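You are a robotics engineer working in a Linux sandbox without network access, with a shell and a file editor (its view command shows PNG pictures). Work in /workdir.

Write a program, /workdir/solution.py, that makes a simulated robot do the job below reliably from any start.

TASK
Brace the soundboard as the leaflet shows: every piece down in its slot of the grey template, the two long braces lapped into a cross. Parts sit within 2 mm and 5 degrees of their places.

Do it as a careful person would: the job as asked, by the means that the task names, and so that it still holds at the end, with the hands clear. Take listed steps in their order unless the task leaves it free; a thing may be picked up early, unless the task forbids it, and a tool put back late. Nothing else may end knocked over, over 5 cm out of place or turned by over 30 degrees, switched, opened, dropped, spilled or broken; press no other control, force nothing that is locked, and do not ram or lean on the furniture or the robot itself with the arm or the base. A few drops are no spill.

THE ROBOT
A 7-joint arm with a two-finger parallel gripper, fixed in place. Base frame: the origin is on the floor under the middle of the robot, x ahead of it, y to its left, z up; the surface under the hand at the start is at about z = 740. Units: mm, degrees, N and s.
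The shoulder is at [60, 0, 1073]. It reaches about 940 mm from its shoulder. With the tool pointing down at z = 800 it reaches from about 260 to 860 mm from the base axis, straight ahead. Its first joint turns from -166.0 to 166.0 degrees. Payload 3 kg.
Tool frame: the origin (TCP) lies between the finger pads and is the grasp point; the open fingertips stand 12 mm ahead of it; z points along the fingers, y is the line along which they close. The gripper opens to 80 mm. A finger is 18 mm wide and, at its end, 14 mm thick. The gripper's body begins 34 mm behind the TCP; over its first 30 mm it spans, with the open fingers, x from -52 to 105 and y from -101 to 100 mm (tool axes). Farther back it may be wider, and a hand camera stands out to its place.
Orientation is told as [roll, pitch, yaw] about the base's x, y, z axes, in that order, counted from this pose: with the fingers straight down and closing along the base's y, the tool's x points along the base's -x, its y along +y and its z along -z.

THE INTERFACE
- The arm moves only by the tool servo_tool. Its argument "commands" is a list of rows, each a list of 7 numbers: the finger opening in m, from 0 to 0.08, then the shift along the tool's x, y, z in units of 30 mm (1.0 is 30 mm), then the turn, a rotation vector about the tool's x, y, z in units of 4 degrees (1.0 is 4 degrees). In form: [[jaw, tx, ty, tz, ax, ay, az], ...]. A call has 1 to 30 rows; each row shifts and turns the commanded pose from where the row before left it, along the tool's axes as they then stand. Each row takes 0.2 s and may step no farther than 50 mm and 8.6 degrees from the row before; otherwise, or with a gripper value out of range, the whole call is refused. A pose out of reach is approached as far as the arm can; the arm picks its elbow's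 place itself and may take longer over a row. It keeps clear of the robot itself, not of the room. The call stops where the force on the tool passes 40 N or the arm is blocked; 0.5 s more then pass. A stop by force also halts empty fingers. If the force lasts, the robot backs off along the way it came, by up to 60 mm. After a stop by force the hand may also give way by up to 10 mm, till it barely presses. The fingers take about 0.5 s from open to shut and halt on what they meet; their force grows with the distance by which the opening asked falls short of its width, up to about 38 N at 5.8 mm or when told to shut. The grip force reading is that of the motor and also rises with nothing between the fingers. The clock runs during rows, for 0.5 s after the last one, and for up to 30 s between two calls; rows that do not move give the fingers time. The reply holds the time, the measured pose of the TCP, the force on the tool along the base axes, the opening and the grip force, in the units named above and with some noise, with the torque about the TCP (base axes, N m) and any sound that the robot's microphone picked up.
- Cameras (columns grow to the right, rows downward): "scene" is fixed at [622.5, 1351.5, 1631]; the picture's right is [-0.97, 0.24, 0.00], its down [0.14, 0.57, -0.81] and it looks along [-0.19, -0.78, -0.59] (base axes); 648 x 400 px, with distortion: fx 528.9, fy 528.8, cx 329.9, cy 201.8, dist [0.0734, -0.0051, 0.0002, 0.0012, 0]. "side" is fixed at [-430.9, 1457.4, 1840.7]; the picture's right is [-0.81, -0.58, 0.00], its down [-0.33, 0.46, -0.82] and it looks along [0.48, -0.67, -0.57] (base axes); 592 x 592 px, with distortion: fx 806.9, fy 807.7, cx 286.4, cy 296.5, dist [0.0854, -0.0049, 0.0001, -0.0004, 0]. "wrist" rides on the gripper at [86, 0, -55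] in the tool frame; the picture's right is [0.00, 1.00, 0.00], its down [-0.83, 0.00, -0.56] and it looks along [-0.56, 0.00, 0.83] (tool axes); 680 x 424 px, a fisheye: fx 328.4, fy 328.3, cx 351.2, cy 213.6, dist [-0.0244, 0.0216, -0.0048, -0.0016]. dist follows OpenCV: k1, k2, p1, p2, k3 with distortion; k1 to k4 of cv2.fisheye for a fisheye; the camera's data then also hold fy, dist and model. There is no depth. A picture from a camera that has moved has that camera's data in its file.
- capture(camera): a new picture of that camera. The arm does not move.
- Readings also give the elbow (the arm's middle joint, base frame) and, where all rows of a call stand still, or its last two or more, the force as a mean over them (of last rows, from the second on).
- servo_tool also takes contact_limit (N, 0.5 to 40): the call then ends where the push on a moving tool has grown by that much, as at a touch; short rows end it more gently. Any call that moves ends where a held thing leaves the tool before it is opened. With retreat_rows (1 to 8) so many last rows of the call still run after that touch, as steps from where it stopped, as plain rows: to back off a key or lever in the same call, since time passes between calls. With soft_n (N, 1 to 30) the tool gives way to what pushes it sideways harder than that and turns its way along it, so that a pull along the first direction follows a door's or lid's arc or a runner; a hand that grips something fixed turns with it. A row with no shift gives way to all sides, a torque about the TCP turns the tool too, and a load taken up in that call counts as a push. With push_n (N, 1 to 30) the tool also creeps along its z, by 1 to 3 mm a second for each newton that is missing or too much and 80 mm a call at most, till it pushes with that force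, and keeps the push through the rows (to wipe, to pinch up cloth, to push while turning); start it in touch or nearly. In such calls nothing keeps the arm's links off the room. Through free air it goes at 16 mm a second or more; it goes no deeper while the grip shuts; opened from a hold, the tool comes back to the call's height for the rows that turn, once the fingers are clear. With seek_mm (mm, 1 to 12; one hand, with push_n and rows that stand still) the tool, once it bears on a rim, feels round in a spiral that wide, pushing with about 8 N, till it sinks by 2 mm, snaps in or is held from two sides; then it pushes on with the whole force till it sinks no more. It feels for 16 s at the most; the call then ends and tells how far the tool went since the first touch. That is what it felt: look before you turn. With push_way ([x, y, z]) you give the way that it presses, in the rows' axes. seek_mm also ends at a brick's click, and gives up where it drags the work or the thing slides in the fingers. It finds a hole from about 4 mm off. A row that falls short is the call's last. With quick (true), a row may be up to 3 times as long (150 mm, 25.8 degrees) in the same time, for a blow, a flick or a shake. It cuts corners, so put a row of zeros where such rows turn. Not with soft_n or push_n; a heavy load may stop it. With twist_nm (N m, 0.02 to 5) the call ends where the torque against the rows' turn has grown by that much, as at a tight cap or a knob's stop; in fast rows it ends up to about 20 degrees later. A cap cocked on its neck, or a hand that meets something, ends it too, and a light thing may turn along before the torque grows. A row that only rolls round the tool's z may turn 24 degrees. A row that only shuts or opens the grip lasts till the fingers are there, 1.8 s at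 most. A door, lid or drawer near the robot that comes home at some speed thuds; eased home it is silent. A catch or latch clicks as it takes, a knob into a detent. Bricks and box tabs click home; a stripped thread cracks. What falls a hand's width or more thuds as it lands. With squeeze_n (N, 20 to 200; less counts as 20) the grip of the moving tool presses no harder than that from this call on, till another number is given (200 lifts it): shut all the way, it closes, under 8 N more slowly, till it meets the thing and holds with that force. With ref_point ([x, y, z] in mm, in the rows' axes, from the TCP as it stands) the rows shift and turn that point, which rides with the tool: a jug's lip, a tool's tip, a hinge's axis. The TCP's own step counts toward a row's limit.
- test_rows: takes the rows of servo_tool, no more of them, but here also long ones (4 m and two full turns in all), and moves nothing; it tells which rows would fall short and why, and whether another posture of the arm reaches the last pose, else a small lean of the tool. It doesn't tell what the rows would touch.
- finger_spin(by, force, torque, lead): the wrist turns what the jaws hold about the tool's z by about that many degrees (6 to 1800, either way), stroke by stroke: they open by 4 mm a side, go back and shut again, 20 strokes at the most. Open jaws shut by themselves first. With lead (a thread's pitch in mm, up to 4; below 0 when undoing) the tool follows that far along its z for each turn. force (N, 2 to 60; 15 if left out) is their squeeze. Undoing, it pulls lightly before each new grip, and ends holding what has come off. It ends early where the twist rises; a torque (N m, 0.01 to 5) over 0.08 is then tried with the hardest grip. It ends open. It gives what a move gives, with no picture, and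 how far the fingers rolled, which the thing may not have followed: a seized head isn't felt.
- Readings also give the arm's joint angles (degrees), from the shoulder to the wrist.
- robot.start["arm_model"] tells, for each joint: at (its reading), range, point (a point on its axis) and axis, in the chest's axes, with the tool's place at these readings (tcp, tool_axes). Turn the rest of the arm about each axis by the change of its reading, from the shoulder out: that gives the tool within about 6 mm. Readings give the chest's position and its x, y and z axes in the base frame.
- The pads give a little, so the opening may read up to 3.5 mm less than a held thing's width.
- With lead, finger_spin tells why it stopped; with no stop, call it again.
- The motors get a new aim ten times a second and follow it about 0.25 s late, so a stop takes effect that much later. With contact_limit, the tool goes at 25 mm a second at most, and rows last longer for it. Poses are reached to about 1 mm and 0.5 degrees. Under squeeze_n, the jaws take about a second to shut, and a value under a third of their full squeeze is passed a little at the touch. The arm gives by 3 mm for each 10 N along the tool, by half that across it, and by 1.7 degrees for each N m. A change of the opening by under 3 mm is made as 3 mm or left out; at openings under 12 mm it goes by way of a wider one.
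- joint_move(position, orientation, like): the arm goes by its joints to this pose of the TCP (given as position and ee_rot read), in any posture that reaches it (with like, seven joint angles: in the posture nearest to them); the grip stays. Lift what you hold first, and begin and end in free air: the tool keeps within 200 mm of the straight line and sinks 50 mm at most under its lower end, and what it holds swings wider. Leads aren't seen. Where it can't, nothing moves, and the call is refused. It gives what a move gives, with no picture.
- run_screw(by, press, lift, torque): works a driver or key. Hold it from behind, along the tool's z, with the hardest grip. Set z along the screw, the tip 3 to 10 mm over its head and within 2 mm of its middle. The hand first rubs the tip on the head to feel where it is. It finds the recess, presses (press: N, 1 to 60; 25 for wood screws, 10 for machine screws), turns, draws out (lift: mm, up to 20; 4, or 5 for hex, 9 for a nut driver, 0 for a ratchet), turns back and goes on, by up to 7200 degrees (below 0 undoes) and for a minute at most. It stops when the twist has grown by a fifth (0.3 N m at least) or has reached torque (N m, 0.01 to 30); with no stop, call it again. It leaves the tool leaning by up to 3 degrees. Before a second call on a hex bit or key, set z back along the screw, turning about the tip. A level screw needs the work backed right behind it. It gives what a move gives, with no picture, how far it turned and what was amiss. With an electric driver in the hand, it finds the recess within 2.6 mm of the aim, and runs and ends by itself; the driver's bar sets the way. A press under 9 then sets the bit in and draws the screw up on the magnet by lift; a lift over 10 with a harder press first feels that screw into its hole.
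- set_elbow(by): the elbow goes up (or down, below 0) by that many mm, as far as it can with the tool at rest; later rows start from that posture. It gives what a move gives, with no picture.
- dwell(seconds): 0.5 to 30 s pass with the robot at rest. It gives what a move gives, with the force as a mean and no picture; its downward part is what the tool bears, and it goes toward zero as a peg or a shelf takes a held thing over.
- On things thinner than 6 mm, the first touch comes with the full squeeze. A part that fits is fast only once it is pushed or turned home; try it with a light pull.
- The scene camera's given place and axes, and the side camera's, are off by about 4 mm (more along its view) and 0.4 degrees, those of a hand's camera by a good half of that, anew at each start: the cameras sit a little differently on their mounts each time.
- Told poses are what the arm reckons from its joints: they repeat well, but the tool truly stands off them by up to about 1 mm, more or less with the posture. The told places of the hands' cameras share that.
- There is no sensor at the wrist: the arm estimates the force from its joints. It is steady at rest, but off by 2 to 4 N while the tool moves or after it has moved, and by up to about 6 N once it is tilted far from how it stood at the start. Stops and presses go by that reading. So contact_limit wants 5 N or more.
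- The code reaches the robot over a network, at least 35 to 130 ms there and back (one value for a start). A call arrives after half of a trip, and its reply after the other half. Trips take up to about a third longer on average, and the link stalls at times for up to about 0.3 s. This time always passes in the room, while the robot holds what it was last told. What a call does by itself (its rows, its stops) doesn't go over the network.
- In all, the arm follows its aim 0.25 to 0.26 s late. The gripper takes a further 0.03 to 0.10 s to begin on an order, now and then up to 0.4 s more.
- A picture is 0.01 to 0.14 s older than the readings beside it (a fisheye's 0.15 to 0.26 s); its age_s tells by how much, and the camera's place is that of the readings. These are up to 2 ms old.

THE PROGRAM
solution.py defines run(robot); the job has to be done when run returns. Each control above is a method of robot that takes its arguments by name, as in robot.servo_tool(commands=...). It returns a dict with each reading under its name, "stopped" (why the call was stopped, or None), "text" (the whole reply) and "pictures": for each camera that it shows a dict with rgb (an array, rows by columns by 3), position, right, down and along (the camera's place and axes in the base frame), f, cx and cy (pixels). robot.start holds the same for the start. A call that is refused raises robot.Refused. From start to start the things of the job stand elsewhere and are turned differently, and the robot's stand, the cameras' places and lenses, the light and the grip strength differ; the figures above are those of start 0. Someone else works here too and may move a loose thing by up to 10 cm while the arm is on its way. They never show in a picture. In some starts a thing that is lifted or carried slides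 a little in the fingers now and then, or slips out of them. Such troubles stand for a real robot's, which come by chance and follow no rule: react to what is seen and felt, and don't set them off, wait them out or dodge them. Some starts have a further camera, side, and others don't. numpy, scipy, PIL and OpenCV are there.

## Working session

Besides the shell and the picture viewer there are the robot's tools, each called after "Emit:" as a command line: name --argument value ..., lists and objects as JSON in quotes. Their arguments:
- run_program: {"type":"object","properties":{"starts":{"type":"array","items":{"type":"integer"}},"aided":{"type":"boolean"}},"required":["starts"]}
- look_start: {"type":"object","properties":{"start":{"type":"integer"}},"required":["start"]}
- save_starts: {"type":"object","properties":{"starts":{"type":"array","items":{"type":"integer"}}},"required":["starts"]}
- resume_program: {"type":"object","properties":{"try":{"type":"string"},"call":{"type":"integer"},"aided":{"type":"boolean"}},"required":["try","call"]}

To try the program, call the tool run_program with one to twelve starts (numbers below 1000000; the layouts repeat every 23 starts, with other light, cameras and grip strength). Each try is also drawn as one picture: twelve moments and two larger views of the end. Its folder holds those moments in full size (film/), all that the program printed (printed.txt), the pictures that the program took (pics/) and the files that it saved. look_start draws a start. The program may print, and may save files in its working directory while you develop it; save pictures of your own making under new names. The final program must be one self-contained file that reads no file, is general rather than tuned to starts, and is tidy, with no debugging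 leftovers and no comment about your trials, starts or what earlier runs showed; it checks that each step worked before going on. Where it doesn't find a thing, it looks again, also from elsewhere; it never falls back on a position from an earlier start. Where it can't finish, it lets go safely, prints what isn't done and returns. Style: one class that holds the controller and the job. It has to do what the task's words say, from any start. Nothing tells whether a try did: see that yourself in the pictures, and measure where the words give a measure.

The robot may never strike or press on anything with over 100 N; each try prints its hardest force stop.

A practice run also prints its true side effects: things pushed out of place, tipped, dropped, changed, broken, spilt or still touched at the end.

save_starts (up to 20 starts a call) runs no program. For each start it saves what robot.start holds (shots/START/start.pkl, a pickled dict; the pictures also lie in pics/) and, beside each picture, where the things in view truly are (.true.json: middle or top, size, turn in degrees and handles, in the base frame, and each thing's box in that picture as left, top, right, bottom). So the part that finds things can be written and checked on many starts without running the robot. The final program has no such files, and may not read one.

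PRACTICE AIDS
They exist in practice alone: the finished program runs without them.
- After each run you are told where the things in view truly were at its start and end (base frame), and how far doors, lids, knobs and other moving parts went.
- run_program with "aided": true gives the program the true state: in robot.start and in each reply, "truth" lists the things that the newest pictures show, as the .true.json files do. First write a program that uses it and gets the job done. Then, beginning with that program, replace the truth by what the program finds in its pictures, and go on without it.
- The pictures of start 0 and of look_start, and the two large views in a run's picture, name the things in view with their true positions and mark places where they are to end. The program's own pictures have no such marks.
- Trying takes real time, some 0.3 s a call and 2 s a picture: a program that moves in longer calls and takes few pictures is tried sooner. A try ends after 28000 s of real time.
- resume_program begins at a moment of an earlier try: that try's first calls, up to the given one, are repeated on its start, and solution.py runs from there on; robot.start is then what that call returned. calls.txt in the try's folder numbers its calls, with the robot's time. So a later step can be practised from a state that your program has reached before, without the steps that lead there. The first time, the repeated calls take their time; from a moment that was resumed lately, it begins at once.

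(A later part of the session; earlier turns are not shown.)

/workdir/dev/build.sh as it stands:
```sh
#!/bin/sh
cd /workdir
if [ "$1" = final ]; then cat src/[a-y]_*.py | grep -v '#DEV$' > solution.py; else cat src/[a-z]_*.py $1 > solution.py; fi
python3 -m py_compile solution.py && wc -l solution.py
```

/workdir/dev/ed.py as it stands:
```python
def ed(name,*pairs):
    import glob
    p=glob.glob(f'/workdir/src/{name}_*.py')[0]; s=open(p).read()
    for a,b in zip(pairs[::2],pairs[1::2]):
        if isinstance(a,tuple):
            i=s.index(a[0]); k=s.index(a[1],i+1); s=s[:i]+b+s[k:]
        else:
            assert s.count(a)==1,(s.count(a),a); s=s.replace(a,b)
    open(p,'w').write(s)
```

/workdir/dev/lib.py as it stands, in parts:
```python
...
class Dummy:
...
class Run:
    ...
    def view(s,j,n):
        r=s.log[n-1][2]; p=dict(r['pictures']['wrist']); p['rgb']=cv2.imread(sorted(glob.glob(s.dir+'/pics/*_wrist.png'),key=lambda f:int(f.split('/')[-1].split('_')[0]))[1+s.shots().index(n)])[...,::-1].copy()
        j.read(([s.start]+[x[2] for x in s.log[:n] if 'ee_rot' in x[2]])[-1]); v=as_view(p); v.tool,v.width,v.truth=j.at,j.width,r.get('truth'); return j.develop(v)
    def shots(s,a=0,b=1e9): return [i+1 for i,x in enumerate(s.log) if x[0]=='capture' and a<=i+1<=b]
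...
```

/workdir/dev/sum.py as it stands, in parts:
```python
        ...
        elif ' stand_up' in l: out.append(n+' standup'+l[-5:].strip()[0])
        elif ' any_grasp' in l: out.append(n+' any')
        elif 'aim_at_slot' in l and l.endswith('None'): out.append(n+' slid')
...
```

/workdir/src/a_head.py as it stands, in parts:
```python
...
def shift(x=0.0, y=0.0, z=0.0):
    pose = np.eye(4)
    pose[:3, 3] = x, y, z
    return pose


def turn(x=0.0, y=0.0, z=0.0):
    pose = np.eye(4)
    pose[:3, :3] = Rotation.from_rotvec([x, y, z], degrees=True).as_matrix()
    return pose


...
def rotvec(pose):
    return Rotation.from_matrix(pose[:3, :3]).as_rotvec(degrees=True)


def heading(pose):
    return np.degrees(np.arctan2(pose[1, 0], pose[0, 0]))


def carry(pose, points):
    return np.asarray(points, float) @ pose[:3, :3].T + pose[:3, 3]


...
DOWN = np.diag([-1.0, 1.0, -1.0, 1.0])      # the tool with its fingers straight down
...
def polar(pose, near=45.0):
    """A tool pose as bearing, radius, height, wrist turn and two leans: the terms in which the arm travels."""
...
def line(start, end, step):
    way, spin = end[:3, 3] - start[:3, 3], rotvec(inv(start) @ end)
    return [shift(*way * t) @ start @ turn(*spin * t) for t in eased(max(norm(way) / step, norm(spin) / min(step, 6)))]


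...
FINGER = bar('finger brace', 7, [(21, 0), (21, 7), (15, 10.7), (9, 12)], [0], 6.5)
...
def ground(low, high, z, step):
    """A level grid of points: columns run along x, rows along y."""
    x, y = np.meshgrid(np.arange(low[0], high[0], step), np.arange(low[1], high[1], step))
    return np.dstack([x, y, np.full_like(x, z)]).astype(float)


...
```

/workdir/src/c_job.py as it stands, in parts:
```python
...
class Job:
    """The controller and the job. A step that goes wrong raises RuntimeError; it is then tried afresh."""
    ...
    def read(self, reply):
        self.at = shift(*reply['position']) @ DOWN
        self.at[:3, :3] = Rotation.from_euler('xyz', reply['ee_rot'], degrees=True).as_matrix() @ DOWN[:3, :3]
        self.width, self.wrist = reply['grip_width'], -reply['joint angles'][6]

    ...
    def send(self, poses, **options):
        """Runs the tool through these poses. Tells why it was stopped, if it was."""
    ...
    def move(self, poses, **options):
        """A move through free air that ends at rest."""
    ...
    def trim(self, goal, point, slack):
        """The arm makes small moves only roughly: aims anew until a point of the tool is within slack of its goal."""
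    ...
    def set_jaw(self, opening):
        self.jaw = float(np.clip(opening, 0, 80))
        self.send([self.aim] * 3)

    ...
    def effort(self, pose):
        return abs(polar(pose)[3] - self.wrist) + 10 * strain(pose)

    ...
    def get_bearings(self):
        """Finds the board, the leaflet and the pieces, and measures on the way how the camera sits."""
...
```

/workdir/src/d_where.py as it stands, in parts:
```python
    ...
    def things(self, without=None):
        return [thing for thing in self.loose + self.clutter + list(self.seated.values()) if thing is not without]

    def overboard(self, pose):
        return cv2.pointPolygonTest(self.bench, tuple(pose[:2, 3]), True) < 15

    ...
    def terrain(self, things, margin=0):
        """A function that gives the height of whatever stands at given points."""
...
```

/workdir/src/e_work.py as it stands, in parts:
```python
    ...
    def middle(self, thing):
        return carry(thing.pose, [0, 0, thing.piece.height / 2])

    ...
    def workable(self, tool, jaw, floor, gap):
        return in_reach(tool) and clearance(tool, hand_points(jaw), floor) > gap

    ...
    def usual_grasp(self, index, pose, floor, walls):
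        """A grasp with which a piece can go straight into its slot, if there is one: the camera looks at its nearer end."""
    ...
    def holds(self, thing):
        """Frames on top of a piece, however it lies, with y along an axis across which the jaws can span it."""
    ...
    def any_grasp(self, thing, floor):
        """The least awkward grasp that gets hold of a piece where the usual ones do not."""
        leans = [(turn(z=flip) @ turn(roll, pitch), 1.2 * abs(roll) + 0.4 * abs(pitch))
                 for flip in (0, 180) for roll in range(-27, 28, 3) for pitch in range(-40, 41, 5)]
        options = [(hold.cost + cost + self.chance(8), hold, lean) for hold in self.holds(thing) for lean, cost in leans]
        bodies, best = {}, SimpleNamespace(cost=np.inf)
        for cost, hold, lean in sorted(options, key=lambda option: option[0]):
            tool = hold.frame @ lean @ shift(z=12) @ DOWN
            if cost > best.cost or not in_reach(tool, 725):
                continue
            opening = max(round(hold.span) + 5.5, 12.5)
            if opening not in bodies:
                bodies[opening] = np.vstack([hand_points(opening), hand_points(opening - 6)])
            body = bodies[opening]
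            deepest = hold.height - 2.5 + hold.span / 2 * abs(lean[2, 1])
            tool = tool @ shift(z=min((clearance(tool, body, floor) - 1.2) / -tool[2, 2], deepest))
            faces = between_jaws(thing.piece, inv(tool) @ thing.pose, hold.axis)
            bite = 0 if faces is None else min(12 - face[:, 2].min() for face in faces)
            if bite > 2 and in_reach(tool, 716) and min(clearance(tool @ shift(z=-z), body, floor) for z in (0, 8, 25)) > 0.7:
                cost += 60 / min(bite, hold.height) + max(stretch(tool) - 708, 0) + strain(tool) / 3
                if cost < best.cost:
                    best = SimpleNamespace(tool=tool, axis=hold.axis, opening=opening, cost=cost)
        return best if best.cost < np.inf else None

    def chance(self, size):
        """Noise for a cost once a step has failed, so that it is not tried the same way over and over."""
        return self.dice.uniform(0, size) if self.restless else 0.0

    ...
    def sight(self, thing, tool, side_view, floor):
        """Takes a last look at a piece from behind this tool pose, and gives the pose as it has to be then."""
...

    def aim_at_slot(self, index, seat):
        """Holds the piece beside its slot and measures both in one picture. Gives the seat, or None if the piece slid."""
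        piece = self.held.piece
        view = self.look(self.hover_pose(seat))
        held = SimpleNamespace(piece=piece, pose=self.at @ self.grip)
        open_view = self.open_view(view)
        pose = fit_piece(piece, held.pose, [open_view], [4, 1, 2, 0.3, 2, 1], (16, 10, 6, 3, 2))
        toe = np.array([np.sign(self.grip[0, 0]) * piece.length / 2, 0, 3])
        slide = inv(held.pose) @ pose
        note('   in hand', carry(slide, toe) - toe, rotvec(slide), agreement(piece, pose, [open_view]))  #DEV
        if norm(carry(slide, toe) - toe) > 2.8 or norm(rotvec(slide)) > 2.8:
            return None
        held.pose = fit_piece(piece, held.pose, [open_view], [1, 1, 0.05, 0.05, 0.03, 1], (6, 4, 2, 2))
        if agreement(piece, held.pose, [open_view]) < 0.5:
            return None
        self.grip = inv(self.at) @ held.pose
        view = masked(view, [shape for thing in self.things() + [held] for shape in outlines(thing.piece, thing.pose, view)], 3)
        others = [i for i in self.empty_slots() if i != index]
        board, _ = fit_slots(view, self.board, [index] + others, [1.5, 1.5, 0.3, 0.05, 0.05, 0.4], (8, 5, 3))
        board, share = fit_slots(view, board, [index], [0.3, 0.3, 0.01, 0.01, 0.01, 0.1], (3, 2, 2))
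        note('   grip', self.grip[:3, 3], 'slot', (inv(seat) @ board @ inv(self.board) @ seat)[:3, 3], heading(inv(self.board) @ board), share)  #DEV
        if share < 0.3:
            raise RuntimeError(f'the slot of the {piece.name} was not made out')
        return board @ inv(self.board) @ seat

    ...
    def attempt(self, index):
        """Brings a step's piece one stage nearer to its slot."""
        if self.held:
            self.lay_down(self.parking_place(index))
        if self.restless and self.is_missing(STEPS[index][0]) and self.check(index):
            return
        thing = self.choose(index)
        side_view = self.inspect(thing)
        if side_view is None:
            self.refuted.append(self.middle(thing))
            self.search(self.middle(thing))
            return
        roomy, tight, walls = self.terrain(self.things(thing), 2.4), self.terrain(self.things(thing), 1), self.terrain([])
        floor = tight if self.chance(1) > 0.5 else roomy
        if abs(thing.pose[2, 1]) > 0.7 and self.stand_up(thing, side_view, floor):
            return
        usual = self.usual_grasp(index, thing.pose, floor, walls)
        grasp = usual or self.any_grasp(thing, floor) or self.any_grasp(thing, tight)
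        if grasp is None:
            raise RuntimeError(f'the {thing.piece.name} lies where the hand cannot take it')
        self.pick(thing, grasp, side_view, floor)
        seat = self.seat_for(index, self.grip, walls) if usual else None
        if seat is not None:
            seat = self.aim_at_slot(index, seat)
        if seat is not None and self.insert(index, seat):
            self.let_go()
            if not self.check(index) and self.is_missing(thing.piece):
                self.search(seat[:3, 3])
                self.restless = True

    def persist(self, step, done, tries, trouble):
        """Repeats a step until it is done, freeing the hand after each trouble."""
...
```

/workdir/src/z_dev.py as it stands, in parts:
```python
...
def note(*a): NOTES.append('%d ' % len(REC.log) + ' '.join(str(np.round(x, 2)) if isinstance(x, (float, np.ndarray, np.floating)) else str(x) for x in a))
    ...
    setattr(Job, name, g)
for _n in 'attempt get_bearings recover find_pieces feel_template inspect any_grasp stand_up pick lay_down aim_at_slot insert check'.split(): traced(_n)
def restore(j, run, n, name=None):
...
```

View /workdir/view/a.png

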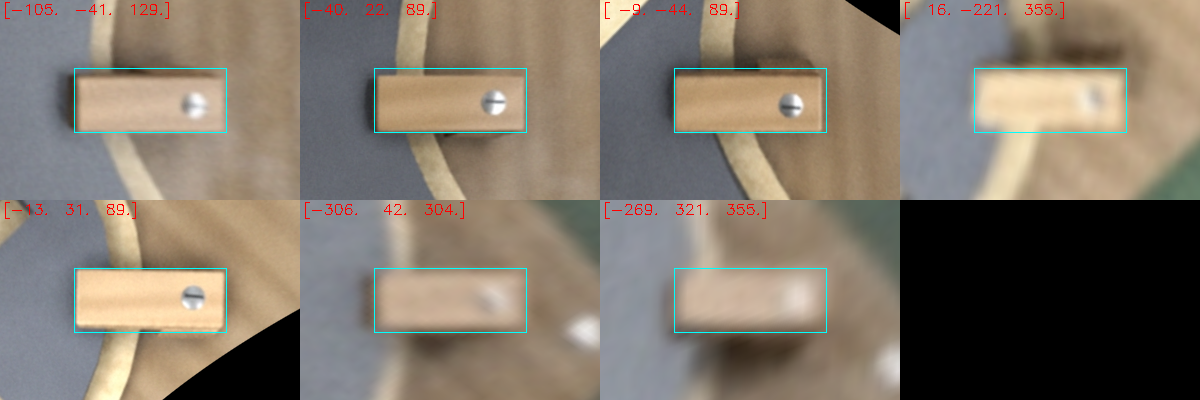

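```bash
cd /workdir/dev; python3 - <<'E'
from ed import ed
ed('e', """                    best = SimpleNamespace(tool=tool, axis=hold.axis, opening=opening, cost=cost)
""", """                    best = SimpleNamespace(tool=tool, axis=hold.axis, opening=opening, cost=cost, shallow=bite < 3)
""", """    def aim_at_slot(self, index, seat):
""", """    def drag_clear(self, thing, side_view, floor):
        \"\"\"Presses on a hemmed-in piece with the shut fingers and draws it to where there is more room. Tells whether it could.\"\"\"
        piece, frame = thing.piece, shift(*self.middle(thing)) @ turn(z=heading(thing.pose))
        half, topples = np.array([piece.length / 2 + 22, 30]), thing.pose[2, 2] > 0.7 and piece.height > piece.width
        room = carry(frame, ground(-half, half + 1, 0, 3).reshape(-1, 3))

        def crowding(angle):
            way = (frame @ turn(z=angle))[:3, 0] * 30
            crowded = np.mean([floor(room + way * share) > room[:, 2] - 2 for share in (0.3, 0.6, 1)])
            return crowded + 0.15 * topples * abs(np.sin(np.radians(angle))) + self.overboard(shift(*way) @ frame) + self.chance(0.1), way

        way = min(map(crowding, range(0, 360, 30)), key=lambda option: option[0])[1]
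        tools = [(hold.cost + abs(pitch) / 4 + abs(edge) / 3, hold.frame @ turn(z=yaw) @ turn(y=pitch) @ shift(edge, 0, 12) @ DOWN)
                 for hold in self.holds(thing) for yaw in range(0, 360, 15) for pitch, edge in ((0, 0), (0, 6), (20, -9), (-20, 9))]
        tools.sort(key=lambda option: option[0] + self.effort(option[1]) / 50 + self.chance(3))
        tool = next((tool for _, tool in tools if all(self.workable(shift(*way * share) @ tool, 0, floor, -1) for share in (0, 0.3, 0.6, 1))), None)
        if tool is None:
            return False
        tool = self.sight(thing, tool, side_view, floor)
        self.set_jaw(0)
        above = tool @ shift(z=-8)
        self.move(line(self.aim, above, 10))
        self.trim(above, np.zeros(3), (1, 1, 0.4))
        self.send(line(self.aim, self.aim @ shift(z=8), 2), contact_limit=12)
        note('   drag', way, polar(self.at), REC.log[-1][2]['force'])  #DEV
        self.send(line(self.aim, shift(*way) @ self.aim, 3), contact_limit=20)
        note('   dragged', REC.log[-1][2]['force'])  #DEV
        self.move(line(self.aim, self.aim @ shift(z=-25), 6))
        thing.pose = shift(*way) @ thing.pose
        return True

    def aim_at_slot(self, index, seat):
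""", """        if grasp is None:
            raise""", """        if not usual and (grasp is None or grasp.shallow) and self.drag_clear(thing, side_view, tight):
            return
        if grasp is None:
            raise""")
s=open('/workdir/src/z_dev.py').read().replace("any_grasp stand_up","any_grasp drag_clear stand_up"); open('/workdir/src/z_dev.py','w').write(s)
s=open('sum.py').read().replace("        elif ' any_grasp'","        elif ' drag_clear' in l: out.append(n+' drag'+l[-5:].strip()[0])\n        elif ' any_grasp'"); open('sum.py','w').write(s)
E
cat > exp10.py <<'E'
def DEV(j):
    j.get_bearings(); walls=j.terrain([])
    def hard(t):
        f=j.terrain(j.things(t),2.4)
        if j.usual_grasp(5,t.pose,f,walls): return False
        g=j.any_grasp(t,f); return g is None or g.shallow
    T=[t for t in j.loose if t.piece is FINGER and hard(t)]
    for k,t in enumerate(T):
        j.choose=lambda i,t=t: t if any(t is u for u in j.loose) else j.loose[-1]
        j.persist(lambda: j.attempt(5+k), lambda: 5+k in j.seated, 10, 'no')
E
cd ..; dev/build.sh dev/exp10.py
```

```text
1585 solution.py
```

Emit:
run_program --starts '[3,15,9]' --aided true

```text
start 3: the program ran to its end; ended at 68 s after 34 calls; force stops 0; side effects: none; picture: runs/026_start3/film.png
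truly, at the start (base frame, mm): top-notched cross brace middle [264.0, 610.0, 748.0], turned 49.0 degrees; bottom-notched cross brace middle [612.0, 155.0, 748.0], turned 46.0 degrees; thick cross bar middle [728.0, 214.0, 748.0], turned -126.0 degrees; long tone bar middle [297.0, 690.0, 747.0], turned 44.0 degrees; short tone bar middle [101.0, 800.0, 747.0], turned -85.0 degrees; finger brace middle [233.0, 671.0, 746.0], turned -121.0 degrees; finger brace middle [176.0, 675.0, 746.0], turned 94.0 degrees; finger brace middle [205.0, 324.0, 746.0], turned -21.0 degrees; finger brace middle [689.0, -4.0, 746.0], turned -135.0 degrees; finger brace middle [746.0, 323.0, 746.0], turned 59.0 degrees; finger brace middle [573.0, 47.0, 746.0], turned 27.0 degrees; flat neck graft middle [638.0, -42.0, 744.0], turned -61.0 degrees; tail block middle [272.0, 761.0, 755.0], turned 162.0 degrees; dark bridge plate middle [728.0, 116.0, 753.0], turned -40.0 degrees; wooden rest middle [728.0, 116.0, 745.0], turned 50.0 degrees; bracing leaflet middle [646.0, 623.0, 873.0], turned -45.0 degrees
truly, at the end (base frame, mm): top-notched cross brace middle [264.0, 610.0, 748.0], turned 49.0 degrees; bottom-notched cross brace middle [612.0, 155.0, 748.0], turned 46.0 degrees; thick cross bar middle [728.0, 214.0, 748.0], turned -126.0 degrees; long tone bar middle [297.0, 690.0, 747.0], turned 44.0 degrees; short tone bar middle [101.0, 800.0, 747.0], turned -85.0 degrees; finger brace middle [233.0, 671.0, 746.0], turned -121.0 degrees; finger brace middle [176.0, 675.0, 746.0], turned 94.0 degrees; finger brace middle [205.0, 324.0, 746.0], turned -21.0 degrees; finger brace middle [689.0, -4.0, 746.0], turned -135.0 degrees; finger brace middle [746.0, 323.0, 746.0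], turned 59.0 degrees; finger brace middle [573.0, 47.0, 746.0], turned 27.0 degrees; flat neck graft middle [638.0, -42.0, 744.0], turned -61.0 degrees; tail block middle [272.0, 761.0, 755.0], turned 162.0 degrees; dark bridge plate middle [728.0, 116.0, 753.0], turned -40.0 degrees; bracing leaflet middle [646.0, 623.0, 873.0], turned -45.0 degrees
0, 'no')
    ~~~~~~~~~^^^^^^^^^^^^^^^^^^^^^^^^^^^^^^^^^^^^^^^^^^^^^^^^^^^^^^^^^^^
  File "solution.py", line 1472, in persist
    step()
    ~~~~^^
  File "solution.py", line 1585, in <lambda>
    j.persist(lambda: j.attempt(5+k), lambda: 5+k in j.seated, 10, 'no')
                      ~~~~~~~~~^^^^^
  File "solution.py", line 1551, in g
    SNAPS.append((len(REC.log), name, pickle.dumps(([x for x in a if not hasattr(x, 'rgb') and not callable(x)] if name != 'find_pieces' else list(a[1:]), {k: v for k, v in vars(self).items() if k != 'robot' and (k != 'bare' or len(SNAPS) < 7)}))))
                                      ~~~~~~~~~~~~^^^^^^^^^^^^^^^^^^^^^^^^^^^^^^^^^^^^^^^^^^^^^^^^^^^^^^^^^^^^^^^^^^^^^^^^^^^^^^^^^^^^^^^^^^^^^^^^^^^^^^^^^^^^^^^^^^^^^^^^^^^^^^^^^^^^^^^^^^^^^^^^^^^^^^^^^^^^^^^^^^^^^^^^^^^^^^^^^^^^^^^^^^^^^^^^^^^^
AttributeError: Can't get local object 'DEV.<locals>.<lambda>'

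calls 34 cpu 16 seated 0

start 15: the program ran to its end; ended at 69 s after 34 calls; force stops 0; side effects: none; picture: runs/026_start15/film.png
truly, at the start (base frame, mm): top-notched cross brace middle [336.0, 373.0, 748.0], turned 45.0 degrees; bottom-notched cross brace middle [704.0, 22.0, 748.0], turned 41.0 degrees; thick cross bar middle [734.0, -29.0, 748.0], turned 56.0 degrees; long tone bar middle [378.0, 482.0, 747.0], turned 48.0 degrees; short tone bar middle [257.0, 509.0, 747.0], turned 110.0 degrees; finger brace middle [187.0, 446.0, 746.0], turned 33.0 degrees; finger brace middle [552.0, 524.0, 746.0], turned 76.0 degrees; finger brace middle [402.0, 554.0, 746.0], turned 56.0 degrees; finger brace middle [439.0, 7.0, 746.0], turned -3.0 degrees; finger brace middle [676.0, -164.0, 746.0], turned -7.0 degrees; finger brace middle [734.0, -205.0, 746.0], turned 126.0 degrees; flat neck graft middle [844.0, -178.0, 744.0], turned -104.0 degrees; tail block middle [183.0, 374.0, 755.0], turned -177.0 degrees; dark bridge plate middle [917.0, -17.0, 753.0], turned -20.0 degrees; bracing leaflet middle [781.0, 397.0, 873.0], turned -41.0 degrees
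truly, at the end (base frame, mm): top-notched cross brace middle [336.0, 373.0, 748.0], turned 45.0 degrees; bottom-notched cross brace middle [704.0, 22.0, 748.0], turned 41.0 degrees; thick cross bar middle [734.0, -29.0, 748.0], turned 56.0 degrees; long tone bar middle [378.0, 482.0, 747.0], turned 48.0 degrees; short tone bar middle [257.0, 509.0, 747.0], turned 110.0 degrees; finger brace middle [187.0, 446.0, 746.0], turned 33.0 degrees; finger brace middle [552.0, 524.0, 746.0], turned 76.0 degrees; finger brace middle [402.0, 554.0, 746.0], turned 56.0 degrees; finger brace middle [439.0, 7.0, 746.0], turned -3.0 degrees; finger brace middle [676.0, -164.0, 746.0], turned -7.0 degrees; finger brace middle [734.0, -205.0, 746.0], turned 126.0 degrees; flat neck graft middle [844.0, -178.0, 744.0], turned -104.0 degrees; tail block middle [183.0, 374.0, 755.0], turned -177.0 degrees; dark bridge plate middle [917.0, -17.0, 753.0], turned -20.0 degrees; bracing leaflet middle [781.0, 397.0, 873.0], turned -41.0 degrees
0, 'no')
    ~~~~~~~~~^^^^^^^^^^^^^^^^^^^^^^^^^^^^^^^^^^^^^^^^^^^^^^^^^^^^^^^^^^^
  File "solution.py", line 1472, in persist
    step()
    ~~~~^^
  File "solution.py", line 1585, in <lambda>
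    j.persist(lambda: j.attempt(5+k), lambda: 5+k in j.seated, 10, 'no')
                      ~~~~~~~~~^^^^^
  File "solution.py", line 1551, in g
    SNAPS.append((len(REC.log), name, pickle.dumps(([x for x in a if not hasattr(x, 'rgb') and not callable(x)] if name != 'find_pieces' else list(a[1:]), {k: v for k, v in vars(self).items() if k != 'robot' and (k != 'bare' or len(SNAPS) < 7)}))))
                                      ~~~~~~~~~~~~^^^^^^^^^^^^^^^^^^^^^^^^^^^^^^^^^^^^^^^^^^^^^^^^^^^^^^^^^^^^^^^^^^^^^^^^^^^^^^^^^^^^^^^^^^^^^^^^^^^^^^^^^^^^^^^^^^^^^^^^^^^^^^^^^^^^^^^^^^^^^^^^^^^^^^^^^^^^^^^^^^^^^^^^^^^^^^^^^^^^^^^^^^^^^^^^^^^^
AttributeError: Can't get local object 'DEV.<locals>.<lambda>'

calls 34 cpu 13 seated 0

start 9: the program ran to its end; ended at 66 s after 34 calls; force stops 0; side effects: none; picture: runs/026_start9/film.png
truly, at the start (base frame, mm): top-notched cross brace middle [255.0, 571.0, 748.0], turned 45.0 degrees; bottom-notched cross brace middle [664.0, 167.0, 748.0], turned 42.0 degrees; thick cross bar middle [711.0, 140.0, 748.0], turned 47.0 degrees; long tone bar middle [298.0, 717.0, 747.0], turned -121.0 degrees; short tone bar middle [184.0, 703.0, 747.0], turned 41.0 degrees; finger brace middle [368.0, 702.0, 746.0], turned 96.0 degrees; finger brace middle [10.0, 676.0, 746.0], turned 118.0 degrees; finger brace middle [108.0, 605.0, 746.0], turned -134.0 degrees; finger brace middle [794.0, 43.0, 746.0], turned -122.0 degrees; finger brace middle [629.0, 50.0, 746.0], turned 161.0 degrees; finger brace middle [592.0, 151.0, 746.0], turned -158.0 degrees; flat neck graft middle [551.0, 22.0, 744.0], turned 154.0 degrees; tail block middle [511.0, 552.0, 755.0], turned 131.0 degrees; dark bridge plate middle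 [792.0, 129.0, 753.0], turned -51.0 degrees
truly, at the end (base frame, mm): top-notched cross brace middle [255.0, 571.0, 748.0], turned 45.0 degrees; bottom-notched cross brace middle [664.0, 167.0, 748.0], turned 42.0 degrees; thick cross bar middle [711.0, 140.0, 748.0], turned 47.0 degrees; long tone bar middle [298.0, 717.0, 747.0], turned -121.0 degrees; short tone bar middle [184.0, 703.0, 747.0], turned 41.0 degrees; finger brace middle [368.0, 702.0, 746.0], turned 96.0 degrees; finger brace middle [10.0, 676.0, 746.0], turned 118.0 degrees; finger brace middle [108.0, 605.0, 746.0], turned -134.0 degrees; finger brace middle [794.0, 43.0, 746.0], turned -122.0 degrees; finger brace middle [629.0, 50.0, 746.0], turned 161.0 degrees; finger brace middle [592.0, 151.0, 746.0], turned -158.0 degrees; flat neck graft middle [551.0, 22.0, 744.0], turned 154.0 degrees; tail block middle [511.0, 552.0, 755.0], turned 131.0 degrees; dark bridge plate middle [792.0, 129.0, 753.0], turned -51.0 degrees; bracing leaflet middle [690.0, 605.0, 873.0], turned -43.0 degrees; wooden rest middle [792.0, 129.0, 745.0], turned 39.0 degrees
calls 34 cpu 13 seated 0
```

```bash
cd /workdir; for d in runs/026*; do echo $d; awk '$1>=34' $d/trace.txt | grep -v -E 'trim|inspect|leaflet|missing'| cut -c1-150 | head -24; done
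```

```text
runs/026_start15
34 feel_template -> 760.6
34 find_pieces . . 720 -> None
34 get_bearings -> None
34 any_grasp finger brace(552.7 522.7 740.9 75.7)0.90 . -> .
34 any_grasp finger brace(402.4 553.9 740.9 56.4)0.89 . -> .
34 any_grasp finger brace(439.6 6.4 740.2 -2.3)0.83 . -> .
runs/026_start3
34 feel_template -> 760.0
34 find_pieces . . 720 -> None
34 get_bearings -> None
34 any_grasp finger brace(204.4 323.5 740.0 158.8)0.81 . -> .
runs/026_start9
34 feel_template -> 760.0
34 find_pieces . . 720 -> None
34 get_bearings -> None
34 any_grasp finger brace(592.5 150.9 740.2 21.8)0.93 . -> .
```

```bash
cd /workdir; sed -i 's/j.choose=lambda i,t=t:/Job.choose=lambda s,i,t=t:/' dev/exp10.py; dev/build.sh dev/exp10.py
```

```text
1585 solution.py
```

Emit:
run_program --starts '[3,15]' --aided true

```text
start 3: the program ran to its end; ended at 170 s after 79 calls; force stops 0; side effects: none; picture: runs/027_start3/film.png
truly, at the start (base frame, mm): top-notched cross brace middle [264.0, 610.0, 748.0], turned 49.0 degrees; bottom-notched cross brace middle [612.0, 155.0, 748.0], turned 46.0 degrees; thick cross bar middle [728.0, 214.0, 748.0], turned -126.0 degrees; long tone bar middle [297.0, 690.0, 747.0], turned 44.0 degrees; short tone bar middle [101.0, 800.0, 747.0], turned -85.0 degrees; finger brace middle [233.0, 671.0, 746.0], turned -121.0 degrees; finger brace middle [176.0, 675.0, 746.0], turned 94.0 degrees; finger brace middle [205.0, 324.0, 746.0], turned -21.0 degrees; finger brace middle [689.0, -4.0, 746.0], turned -135.0 degrees; finger brace middle [746.0, 323.0, 746.0], turned 59.0 degrees; finger brace middle [573.0, 47.0, 746.0], turned 27.0 degrees; flat neck graft middle [638.0, -42.0, 744.0], turned -61.0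 degrees; tail block middle [272.0, 761.0, 755.0], turned 162.0 degrees; dark bridge plate middle [728.0, 116.0, 753.0], turned -40.0 degrees; wooden rest middle [728.0, 116.0, 745.0], turned 50.0 degrees; bracing leaflet middle [646.0, 623.0, 873.0], turned -45.0 degrees
truly, at the end (base frame, mm): top-notched cross brace middle [264.0, 610.0, 748.0], turned 49.0 degrees; bottom-notched cross brace middle [612.0, 155.0, 748.0], turned 46.0 degrees; thick cross bar middle [728.0, 214.0, 748.0], turned -126.0 degrees; long tone bar middle [297.0, 690.0, 747.0], turned 44.0 degrees; short tone bar middle [101.0, 800.0, 747.0], turned -85.0 degrees; finger brace middle [233.0, 671.0, 746.0], turned -121.0 degrees; finger brace middle [176.0, 675.0, 746.0], turned 94.0 degrees; finger brace middle [450.0, 440.0, 761.0], turned 0.0 degrees; finger brace middle [689.0, -4.0, 746.0], turned -135.0 degrees; finger brace middle [746.0, 323.0, 746.0], turned 59.0 degrees; finger brace middle [573.0, 47.0, 746.0], turned 27.0 degrees; flat neck graft middle [638.0, -42.0, 744.0], turned -61.0 degrees; tail block middle [272.0, 761.0, 755.0], turned 162.0 degrees; dark bridge plate middle [728.0, 116.0, 753.0], turned -40.0 degrees; bracing leaflet middle [646.0, 623.0, 873.0], turned -45.0 degrees; wooden rest middle [728.0, 116.0, 745.0], turned 50.0 degrees
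calls 79 cpu 19 seated 1

start 15: the program ran to its end; ended at 61 s after 32 calls; force stops 0; side effects: none; picture: runs/027_start15/film.png
truly, at the start (base frame, mm): top-notched cross brace middle [336.0, 373.0, 748.0], turned 45.0 degrees; bottom-notched cross brace middle [704.0, 22.0, 748.0], turned 41.0 degrees; thick cross bar middle [734.0, -29.0, 748.0], turned 56.0 degrees; long tone bar middle [378.0, 482.0, 747.0], turned 48.0 degrees; short tone bar middle [257.0, 509.0, 747.0], turned 110.0 degrees; finger brace middle [187.0, 446.0, 746.0], turned 33.0 degrees; finger brace middle [552.0, 524.0, 746.0], turned 76.0 degrees; finger brace middle [402.0, 554.0, 746.0], turned 56.0 degrees; finger brace middle [439.0, 7.0, 746.0], turned -3.0 degrees; finger brace middle [676.0, -164.0, 746.0], turned -7.0 degrees; finger brace middle [734.0, -205.0, 746.0], turned 126.0 degrees; flat neck graft middle [844.0, -178.0, 744.0], turned -104.0 degrees; tail block middle [183.0, 374.0, 755.0], turned -177.0 degrees; dark bridge plate middle [917.0, -17.0, 753.0], turned -20.0 degrees; bracing leaflet middle [781.0, 397.0, 873.0], turned -41.0 degrees
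truly, at the end (base frame, mm): top-notched cross brace middle [336.0, 373.0, 748.0], turned 45.0 degrees; bottom-notched cross brace middle [704.0, 22.0, 748.0], turned 41.0 degrees; thick cross bar middle [734.0, -29.0, 748.0], turned 56.0 degrees; long tone bar middle [378.0, 482.0, 747.0], turned 48.0 degrees; short tone bar middle [257.0, 509.0, 747.0], turned 110.0 degrees; finger brace middle [187.0, 446.0, 746.0], turned 33.0 degrees; finger brace middle [552.0, 524.0, 746.0], turned 76.0 degrees; finger brace middle [402.0, 554.0, 746.0], turned 56.0 degrees; finger brace middle [439.0, 7.0, 746.0], turned -3.0 degrees; finger brace middle [676.0, -164.0, 746.0], turned -7.0 degrees; finger brace middle [734.0, -205.0, 746.0], turned 126.0 degrees; flat neck graft middle [844.0, -178.0, 744.0], turned -104.0 degrees; tail block middle [183.0, 374.0, 755.0], turned -177.0 degrees; dark bridge plate middle [917.0, -17.0, 753.0], turned -20.0 degrees; bracing leaflet middle [781.0, 397.0, 873.0], turned -41.0 degrees
Traceback (most recent call last):
  File "solution.py", line 1572, in run
    try: DEV(j) if 'DEV' in globals() else j.run()
         ~~~^^^
  File "solution.py", line 1577, in DEV
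    j.get_bearings(); walls=j.terrain([])
    ~~~~~~~~~~~~~~^^
  File "solution.py", line 1552, in g
    try: r = f(self, *a)
             ~^^^^^^^^^^
  File "solution.py", line 831, in get_bearings
    rise = shift(z=self.feel_template() - self.board[2, 3])
                   ~~~~~~~~~~~~~~~~~~^^
  File "solution.py", line 1552, in g
    try: r = f(self, *a)
             ~^^^^^^^^^^
  File "solution.py", line 803, in feel_template
    self.move(line(over, shift(z=-14) @ over, 8))
    ~~~~~~~~~^^^^^^^^^^^^^^^^^^^^^^^^^^^^^^^^^^^^
  File "solution.py", line 660, in move
    raise RuntimeError('the arm fell short of a pose')
RuntimeError: the arm fell short of a pose

calls 32 cpu 9 seated 0
```

```bash
cd /workdir; for d in runs/027*; do echo $d; awk '$1>34' $d/trace.txt | grep -v -E 'trim|inspect|leaflet|missing'| cut -c1-150 | head -34; done
```

```text
runs/027_start15
runs/027_start3
35 feel_template -> 759.9
35 find_pieces . . 720 -> None
35 get_bearings -> None
35 any_grasp finger brace(204.6 323.2 740.0 157.9)0.87 . -> .
37    side finger brace(204.6 323.9 739.8 159.7)0.98
37 any_grasp finger brace(204.6 323.9 739.8 159.7)0.98 . -> .
39    along [0.2  0.12 0.2 ] 0.01 0.97 dz 0.13
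42    drag [-28.14  10.41   0.  ] [ 65.93 354.84 764.3  153.67  -0.2    0.1 ] [-1.7, -1.6, 7.1]
43    dragged [0.8, -0.8, 6.8]
44 drag_clear finger brace(176.3 334.3 739.9 159.7)0.98 . . -> True
46    side finger brace(175.7 334.0 739.8 159.4)0.95
46 any_grasp finger brace(175.7 334.0 739.8 159.4)0.95 . -> .
48    along [ 0.43 -0.21  0.31] -0.08 0.87 dz 0.2
53    width 6.0 7.0 axis 1 [ 71.01 354.07 753.4   88.49   0.     0.  ]
54 pick finger brace(175.3 334.4 740.0 159.4)0.95 . . . -> None
59 lay_down (79.8 454.7 739.9 159.4) -> None
61    side finger brace(80.1 454.5 739.7 159.5)0.97
63    along [0.49 0.05 0.1 ] -0.06 0.95 dz -0.08
68    width 5.6 7.0 axis 1 [ 87.48 454.34 758.6   72.02   0.1   -0.  ]
69 pick finger brace(79.6 454.6 739.9 159.5)0.97 . . . -> None
71    in hand [0.09 0.22 0.34] [ 0.01  0.09 -0.08] 0.86
71    grip [-1.01  0.19 18.72] slot [-0.25 -0.07  0.15] -0.01 0.61
71 aim_at_slot 5 (448.7 439.6 754.9 -180.0) -> (448.9 439.7 755.0 -180.0)
74    tap 0 0 -0.47 [0.23 0.  ] [ 0.02 -0.28  0.2 ] [-3.9, -1.7, 2.0]
74 insert 5 (448.9 439.7 755.0 -180.0) -> True
79    side finger brace(449.2 439.6 754.4 0.0)0.98
79    ends [-0.47 -0.51] [ 0.5  -0.05]
79 check 5 -> True
```

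```bash
cd /workdir; cat runs/027_start15/trace.txt | cut -c1-220; python3 - <<'E'
exec(open('/workdir/dev/lib.py').read())
R=Run('027_start15')
for n,(nm,kw,r) in list(enumerate(R.log))[20:]:
    if nm=='servo_tool': print(n+1,len(kw['commands']),r['position'],r['ee_rot'],r['joint angles'],r['force'],r['grip_width'],r['clock'])
E
grep -c short runs/02[3-5]*/trace.txt | tr '\n' ' '; grep -h '  short \[' runs/02[3-5]*/trace.txt | cut -c1-200
```

```text
21    leaflet 0.43 [722.69 324.95] -42.0
31    short [ 0.05 -0.12 10.92 -0.14 -0.14 -0.01] [ 25.76 489.79 772.5  199.14   0.2    0.  ] 415.15
32    short [ 0.05 -0.12 10.92 -0.14 -0.14 -0.01] [ 25.76 489.79 772.5  199.14   0.2    0.  ] 415.15
32 get_bearings TROUBLE the arm fell short of a pose
22 21 [494.0, 218.0, 832.6] [0.0, -0.2, -45.3] [34.1, 15.7, -6.8, 140.1, 3.9, 24.3, 69.3] [0.5, -2.5, 2.6] 80.1 39.5
24 17 [473.7, 239.7, 832.4] [0.0, 0.2, 44.7] [19.9, 15.0, 9.3, 141.4, -6.1, 24.2, -10.1] [0.3, -2.0, 2.0] 80.1 43.7
26 17 [515.5, 197.0, 832.6] [0.1, 0.1, 134.6] [-1.9, 18.5, 23.3, 137.6, -16.7, 26.3, -99.3] [-0.4, -1.7, 1.0] 80.1 47.9
28 17 [537.1, 189.9, 833.1] [0.1, 0.1, -135.4] [-18.5, 24.1, 37.5, 133.4, -29.5, 30.3, -182.2] [-1.6, -0.6, 1.4] 80.1 52.0
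30 7 [501.2, 213.3, 775.8] [0.1, 0.1, -135.0] [-9.6, 30.0, 29.8, 135.2, -39.5, 23.0, -170.9] [0.3, -0.8, 2.0] 0.0 57.8
31 6 [501.1, 212.9, 772.5] [0.2, 0.0, -135.1] [-9.0, 30.5, 29.2, 134.9, -40.2, 22.9, -170.4] [-7.1, -5.4, 32.2] 0.0 59.6
32 6 [501.1, 212.9, 772.5] [0.2, 0.0, -135.1] [-9.1, 30.5, 29.3, 134.9, -40.2, 22.9, -170.4] [-6.9, -5.3, 32.3] 0.0 61.4
runs/023_start0/trace.txt:13 runs/023_start14/trace.txt:77 runs/024_start49/trace.txt:9 runs/024_start51/trace.txt:9 runs/024_start53/trace.txt:5 runs/024_start61/trace.txt:5 runs/024_start65/trace.txt:5 runs/025_start72/trace.txt:9 runs/025_start76/trace.txt:5 runs/025_start77/trace.txt:9 runs/025_start82/trace.txt:10 runs/025_start84/trace.txt:5 263    short [-1.96 -0.68  3.77] [-32.97 438.64 796.4   46.47  -0.3   -0.1 ] 359.48
266    short [-1.55 -0.6   3.13] [-36.   418.39 799.5  138.9   -0.2    0.3 ] 338.53
270    short [-1.4  -0.23  3.7 ] [-36.   418.03 777.3  138.9   -0.2    0.3 ] 343.67
276    short [-1.49 -0.31  3.23] [-35.85 418.63 772.7  138.75  -0.2    0.3 ] 345.4
292    short [-1.42 -0.79  3.85] [-24.66 510.69 796.3   55.56   0.1   -0.2 ] 429.98
295    short [-2.01 -0.85  2.84] [-27.68 492.92 799.3  147.38  -0.2    0.2 ] 412.22
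299    short [-1.29 -0.56  3.02] [-27.65 493.32 776.6  147.35  -0.2    0.2 ] 416.58
306    short [-1.8  -0.97  2.93] [-27.52 493.88 773.6  147.22  -0.2    0.2 ] 418.02
38    short [ 0.25 41.46  1.74] [  4.82 837.06 798.7   97.15 -10.49  -2.51] 689.51
44    short [-0.7   3.13  1.92] [  2.21 833.82 798.2   46.58  -2.16 -24.71] 697.06
56    short [ 3.62 -2.39  0.61] [-13.04 710.2  771.1   74.86  -0.75 -24.9 ] 610.13
75    short [-3.61 -2.73 -2.87] [ 40.93 474.67 786.5    4.57  -0.4   -0.2 ] 398.28
304    short [-0.14  0.24  2.61] [ 75.67 496.55 795.   -54.97   0.2    0.1 ] 414.93
326    short [-0.48 -1.03  2.23] [ 33.12 418.38 809.7  -33.12  -0.1    0.  ] 336.47
354    short [-1.18 -1.04  2.28] [ 76.46 659.33 795.    24.74   0.     0.2 ] 577.29
366    short [ 0.2  -0.66  3.1 ] [ -24.61  316.45 1062.9     0.31   -0.3    -0.  ] 299.24
369    short [-0.68 -0.89  3.4 ] [  11.35  315.16 1063.2     0.35    0.2     0.  ] 299.24
372    short [-1.47 -1.1   2.7 ] [  47.54  314.19 1062.5    -0.04   -0.1    -0.1 ] 299.24
375    short [-0.98 -1.86  2.4 ] [  83.62  314.05 1062.2     0.08    0.2    -0.  ] 299.24
378    short [-1.89 -1.53  2.7 ] [  85.65  598.32 1062.5    -0.05   -0.      0.1 ] 547.45
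381    short [-0.96 -0.92  2.4 ] [  57.51  598.71 1062.2     0.19   -0.     -0.2 ] 547.45
384    short [-0.32 -0.07  2.8 ] [  29.49  599.69 1062.6     0.01   -0.1     0.1 ] 547.45
387    short [-0.5 -0.5  2.8] [   1.43  599.49 1062.6     0.17    0.2    -0.1 ] 547.45
390    short [ 0.43 -1.09  3.1 ] [ -26.59  600.88 1062.9     0.39    0.2     0.1 ] 547.45
394    short [-1.95 -2.48  1.97] [ 76.48 658.03 794.7   24.82   0.     0.1 ] 577.56
397    short [-1.43 -1.68  1.9 ] [ 75.24 629.99 871.7  -63.84   0.1   -0.1 ] 544.0
400    short [-2.03 -1.78  2.  ] [ 75.29 629.74 871.8   26.01  -0.1    0.  ] 544.0
403    short [-1.23 -1.68  2.2 ] [ 75.22 630.04 872.   116.18  -0.1   -0.  ] 544.0
406    short [-1.73 -2.18  1.6 ] [ 75.26 629.43 871.4  206.05   0.1   -0.1 ] 544.0
410    short [-0.3  -1.06  3.4 ] [ -24.72  316.17 1063.2     0.12   -0.     -0.1 ] 299.24
413    short [-0.58 -1.29  2.8 ] [  11.27  315.18 1062.6     0.23    0.1    -0.2 ] 299.24
416    short [-0.27 -1.7   3.3 ] [  47.31  314.56 1063.1    -0.01   -0.1     0.  ] 299.24
419    short [-0.68 -2.06  3.1 ] [  83.56  313.88 1062.9    -0.06   -0.1    -0.  ] 299.24
422    short [-0.89 -1.63  2.4 ] [  85.55  598.3  1062.2    -0.15   -0.1    -0.  ] 547.45
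425    short [-0.66 -1.92  3.  ] [  57.43  598.03 1062.8     0.07    0.1     0.1 ] 547.45
428    short [-0.22 -1.97  3.4 ] [  29.33  598.84 1063.2     0.07    0.1     0.  ] 547.45
431    short [-0.9 -1.6  3.2] [   1.33  599.06 1063.      0.17   -0.1     0.  ] 547.45
434    short [-0.27 -1.99  3.5 ] [ -26.7   600.65 1063.3     0.5     0.1     0.  ] 547.45
437    short [-0.34 -2.48  3.39] [ 40.07 323.57 795.6  -82.97  -0.1   -0.2 ] 248.63
440    short [-0.36 -2.39  2.38] [ 45.76 321.05 798.6    1.64   0.1    0.1 ] 245.16
444    short [-0.59 -2.64  2.56] [ 45.75 320.7  775.8    1.65   0.1    0.1 ] 252.65
451    short [-1.18 -2.83  2.57] [ 46.06 321.51 772.6    1.34   0.1    0.1 ] 255.13
453    short [-0.21 -1.93  2.64] [ 15.93 507.81 797.5  119.27   0.1    0.3 ] 426.35
456    short [-0.67 -1.64  2.93] [ 17.65 515.47 798.   117.55   0.1    0.3 ] 434.43
458    short [-0.44 -1.96  2.5 ] [ 17.58 515.7  785.1  117.72   0.    -4.4 ] 444.23
465    short [-0.76 -2.16  2.6 ] [ 17.68 516.38 800.6  117.72   0.    -0.1 ] 435.11
467    short [-0.38 -2.34  3.33] [ 17.74 514.57 810.8   27.66  -0.1   -0.1 ] 431.64
470    short [ 0.02 -1.43  3.92] [ -4.47 640.35 800.7   64.87   0.1    0.  ] 556.54
473    short [-0.07 -1.37  3.68] [ -7.06 627.26 797.2  157.86  -0.     0.2 ] 544.01
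477    short [ 0.15 -1.28  3.08] [ -7.08 627.08 769.9  157.88  -0.     0.2 ] 547.82
485    short [ 0.46 -0.7   3.5 ] [ -6.92 625.76 770.   157.72  -0.     0.2 ] 546.33
487    short [-0.59 -1.36  2.62] [ 17.24 578.79 794.    27.86  -0.2    0.1 ] 497.97
490    short [-0.9  -1.39  2.97] [ 14.63 593.13 794.7   30.07  -0.1    0.2 ] 512.38
492    short [-0.69 -1.37  3.01] [ 14.67 594.05 782.5   30.04   0.1   -1.8 ] 509.33
500    short [-0.37 -1.07  3.2 ] [ 14.78 594.77 795.9   29.92   0.1    0.  ] 513.28
502    short [-0.48 -1.23  2.39] [ 14.62 592.5  814.3  120.48  -0.     0.1 ] 508.16
505    short [-0.57 -1.16  2.93] [ 12.1  754.06 813.9  122.4    0.     0.1 ] 669.13
508    short [ 0.22 -0.84  2.76] [  9.44 759.49 802.7   35.26   0.1    0.1 ] 674.67
512    short [-0.55 -0.73  3.15] [  9.47 758.83 785.    35.23   0.1    0.  ] 676.76
517    short [-0.28 -1.09  3.04] [  9.47 759.65 776.3   35.23   0.1    0.1 ] 678.45
519    short [-0.41 -1.64  2.45] [ 17.59 547.7  800.5   27.61   0.2    0.2 ] 465.88
522    short [-0.85 -1.3   2.44] [ 16.47 564.58 800.5   28.73  -0.    -0.2 ] 482.86
524    short [-0.17 -0.72  2.44] [ 16.55 566.16 788.2   28.75   0.1   -1.3 ] 481.75
530    short [-0.58 -1.5   2.8 ] [ 16.53 564.75 809.3   28.57   0.1   -0.2 ] 481.72
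532    short [-0.5  -1.19  2.8 ] [ 17.18 577.98 828.1  117.92   0.1    0.1 ] 492.5
535    short [-2.19 -1.74  2.95] [ 76.33 663.69 805.8   26.77  -0.1   -0.2 ] 581.33
538    short [-2.05 -1.84  2.76] [ 75.04 635.43 807.9  116.96  -0.1    0.2 ] 553.09
542    short [-1.52 -2.03  2.23] [ 75.01 634.49 802.9  116.49  -0.1    0.2 ] 552.7
548    short [-1.78 -1.9   2.46] [ 74.94 637.07 781.4  116.56  -0.1    0.2 ] 558.18
550    short [-1.49 -2.04  2.77] [ 47.86 530.42 806.7  177.24  -0.     0.4 ] 448.56
553    short [-1.07 -1.27  2.7 ] [ 51.42 514.11 806.6  173.68  -0.     0.4 ] 431.58
555    short [-1.46 -1.86  2.71] [ 51.41 513.95 794.3  173.69  -0.    -3.3 ] 447.0
566    short [-1.33 -1.42  2.4 ] [ 51.41 515.73 827.4  173.69  -0.     0.1 ] 430.92
568    short [-1.13 -1.11  3.42] [ 51.46 513.94 821.    83.64  -0.1   -0.1 ] 430.24
571    short [-1.88 -1.19  2.5 ] [ 44.24 510.15 912.3   90.86   0.    -0.1 ] 426.58
574    short [-1.   -1.26  3.  ] [ 24.85 544.06 912.8  110.25  -0.1   -0.1 ] 459.59
577    short [-1.35 -1.05  3.18] [ 37.08 515.52 816.2   98.02  -0.1   -0.1 ] 432.49
580    short [-0.98 -0.83  2.79] [ 14.67 592.11 814.7  120.43  -0.1   -0.1 ] 508.16
```

```bash
cd /workdir; cat > dev/t36.py <<'E'
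exec(open('dev/lib.py').read())
for run in sys.argv[1:]:
    R=Run(run); j=Job(Dummy(R.start)); j.robot.start['pictures']={}; shots=iter(R.shots())
    def look(pose=None):
        n=next(shots); return R.view(j,n)
    j.look=look; o=j.fit_board
    def fb(*a):
        q=o(*a); print('  fit %.2f'%q,j.board[:3,3],'%.2f'%heading(j.board),j.mount[:3,3],rotvec(j.mount)); return q
    j.fit_board=fb
    class Stop(Exception): pass
    def ft(): raise Stop
    j.feel_template=ft; print(run)
    try: j.get_bearings()
    except Stop: pass
E
python3 dev/t36.py 027_start15 026_start15 025_start84
```

```text
027_start15
  fit 0.77 [522.69 189.95 756.96] -45.24 [ 0. -0. -0.] [-0.  0.  0.]
   leaflet 0.43 [722.69 324.95] -42.0
  fit 0.76 [523.51 190.18 745.04] -45.61 [ 0.27 -7.49 10.23] [-0.24 -0.15  0.3 ]
  fit 0.75 [523.64 190.35 735.51] -45.09 [ -0.73 -13.15  17.96] [-0.31  0.19 -0.13]
  fit 0.74 [523.64 190.35 735.58] -45.09 [ -0.73 -13.15  17.96] [-0.31  0.19 -0.13]
026_start15
  fit 0.78 [522.78 190.01 756.92] -45.25 [ 0. -0. -0.] [-0.  0.  0.]
   leaflet 0.43 [722.78 325.01] -42.0
  fit 0.75 [523.48 190.19 759.05] -45.71 [ 0.37  0.49 -1.39] [-0.21 -0.19  0.38]
  fit 0.74 [523.59 190.39 765.63] -45.10 [-0.76  3.88 -7.  ] [-0.29  0.19 -0.13]
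  fit 0.71 [523.59 190.39 765.7 ] -45.10 [-0.76  3.88 -7.  ] [-0.29  0.19 -0.13]
025_start84
  fit 0.93 [522.63 190.38 761.85] -44.86 [-0. -0.  0.] [0. 0. 0.]
   leaflet 0.44 [722.63 325.38] -42.0
  fit 0.81 [524.33 191.44 746.33] -45.10 [-0.81 -6.61 13.44] [0.04 0.07 0.23]
  fit 0.82 [524.35 191.48 745.09] -44.88 [-1.12 -7.3  14.47] [0.05 0.2  0.07]
  fit 0.77 [524.35 191.48 745.06] -44.88 [-1.12 -7.3  14.47] [0.05 0.2  0.07]
```

```bash
cd /workdir/dev; python3 - <<'E'
from ed import ed
ed('c', "        spread = [9, 9, 9, 3, 3, 3, 3, 0.5, 0.5, 0.5]\n", "        spread = [9, 9, 1e-3, 3, 4, 4, 4, 0.5, 0.5, 0.5]        # views from above cannot tell the height: that is felt\n")
E
cd ..; python3 dev/t36.py 027_start15 025_start84 025_start72 025_start76 025_start77 025_start82 024_start49 024_start51 024_start53 024_start65 026_start9| grep -v leaflet | awk 'NR%5==1||NR%5==0' | paste - -; dev/build.sh
```

```text
027_start15	  fit 0.73 [523.61 190.39 757.03] -45.10 [-0.72 -1.08  0.19] [-0.31  0.19 -0.13]
025_start84	  fit 0.76 [524.29 191.49 761.82] -44.88 [-1.11  2.14  0.62] [0.06 0.2  0.07]
025_start72	  fit 0.74 [416.64 367.99 761.19] -44.91 [-0.24  0.93  0.49] [ 0.06 -0.14 -0.03]
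025_start76	  fit 0.76 [452.65 261.48 760.16] -45.09 [-1.95  2.52  1.06] [ 0.27  0.29 -0.03]
025_start77	  fit 0.80 [505.02  14.78 756.4 ] -90.02 [ 0.28 -2.56 -1.15] [-0.17 -0.15  0.16]
025_start82	  fit 0.81 [346.5  367.64 755.17] -45.00 [-1.93  0.3   1.16] [-0.28  0.14 -0.11]
024_start49	  fit 0.69 [417.12 367.19 763.75] -45.01 [0.76 1.61 1.22] [ 0.08  0.07 -0.13]
024_start51	  fit 0.83 [593.63 262.16 762.2 ] -44.92 [ 0.22 -0.39  0.18] [-0.1   0.04 -0.02]
024_start53	  fit 0.83 [453.03 261.97 759.16] -44.96 [ 1.03 -0.12  0.75] [-0.29  0.33 -0.23]
024_start65	  fit 0.83 [488.5  297.45 759.17] -44.97 [ 1.32 -1.16 -0.68] [-0.14  0.    0.06]
026_start9	  fit 0.82 [452.75 332.23 766.18] -45.00 [0.65 3.24 2.26] [0.03 0.26 0.13]
1575 solution.py
```

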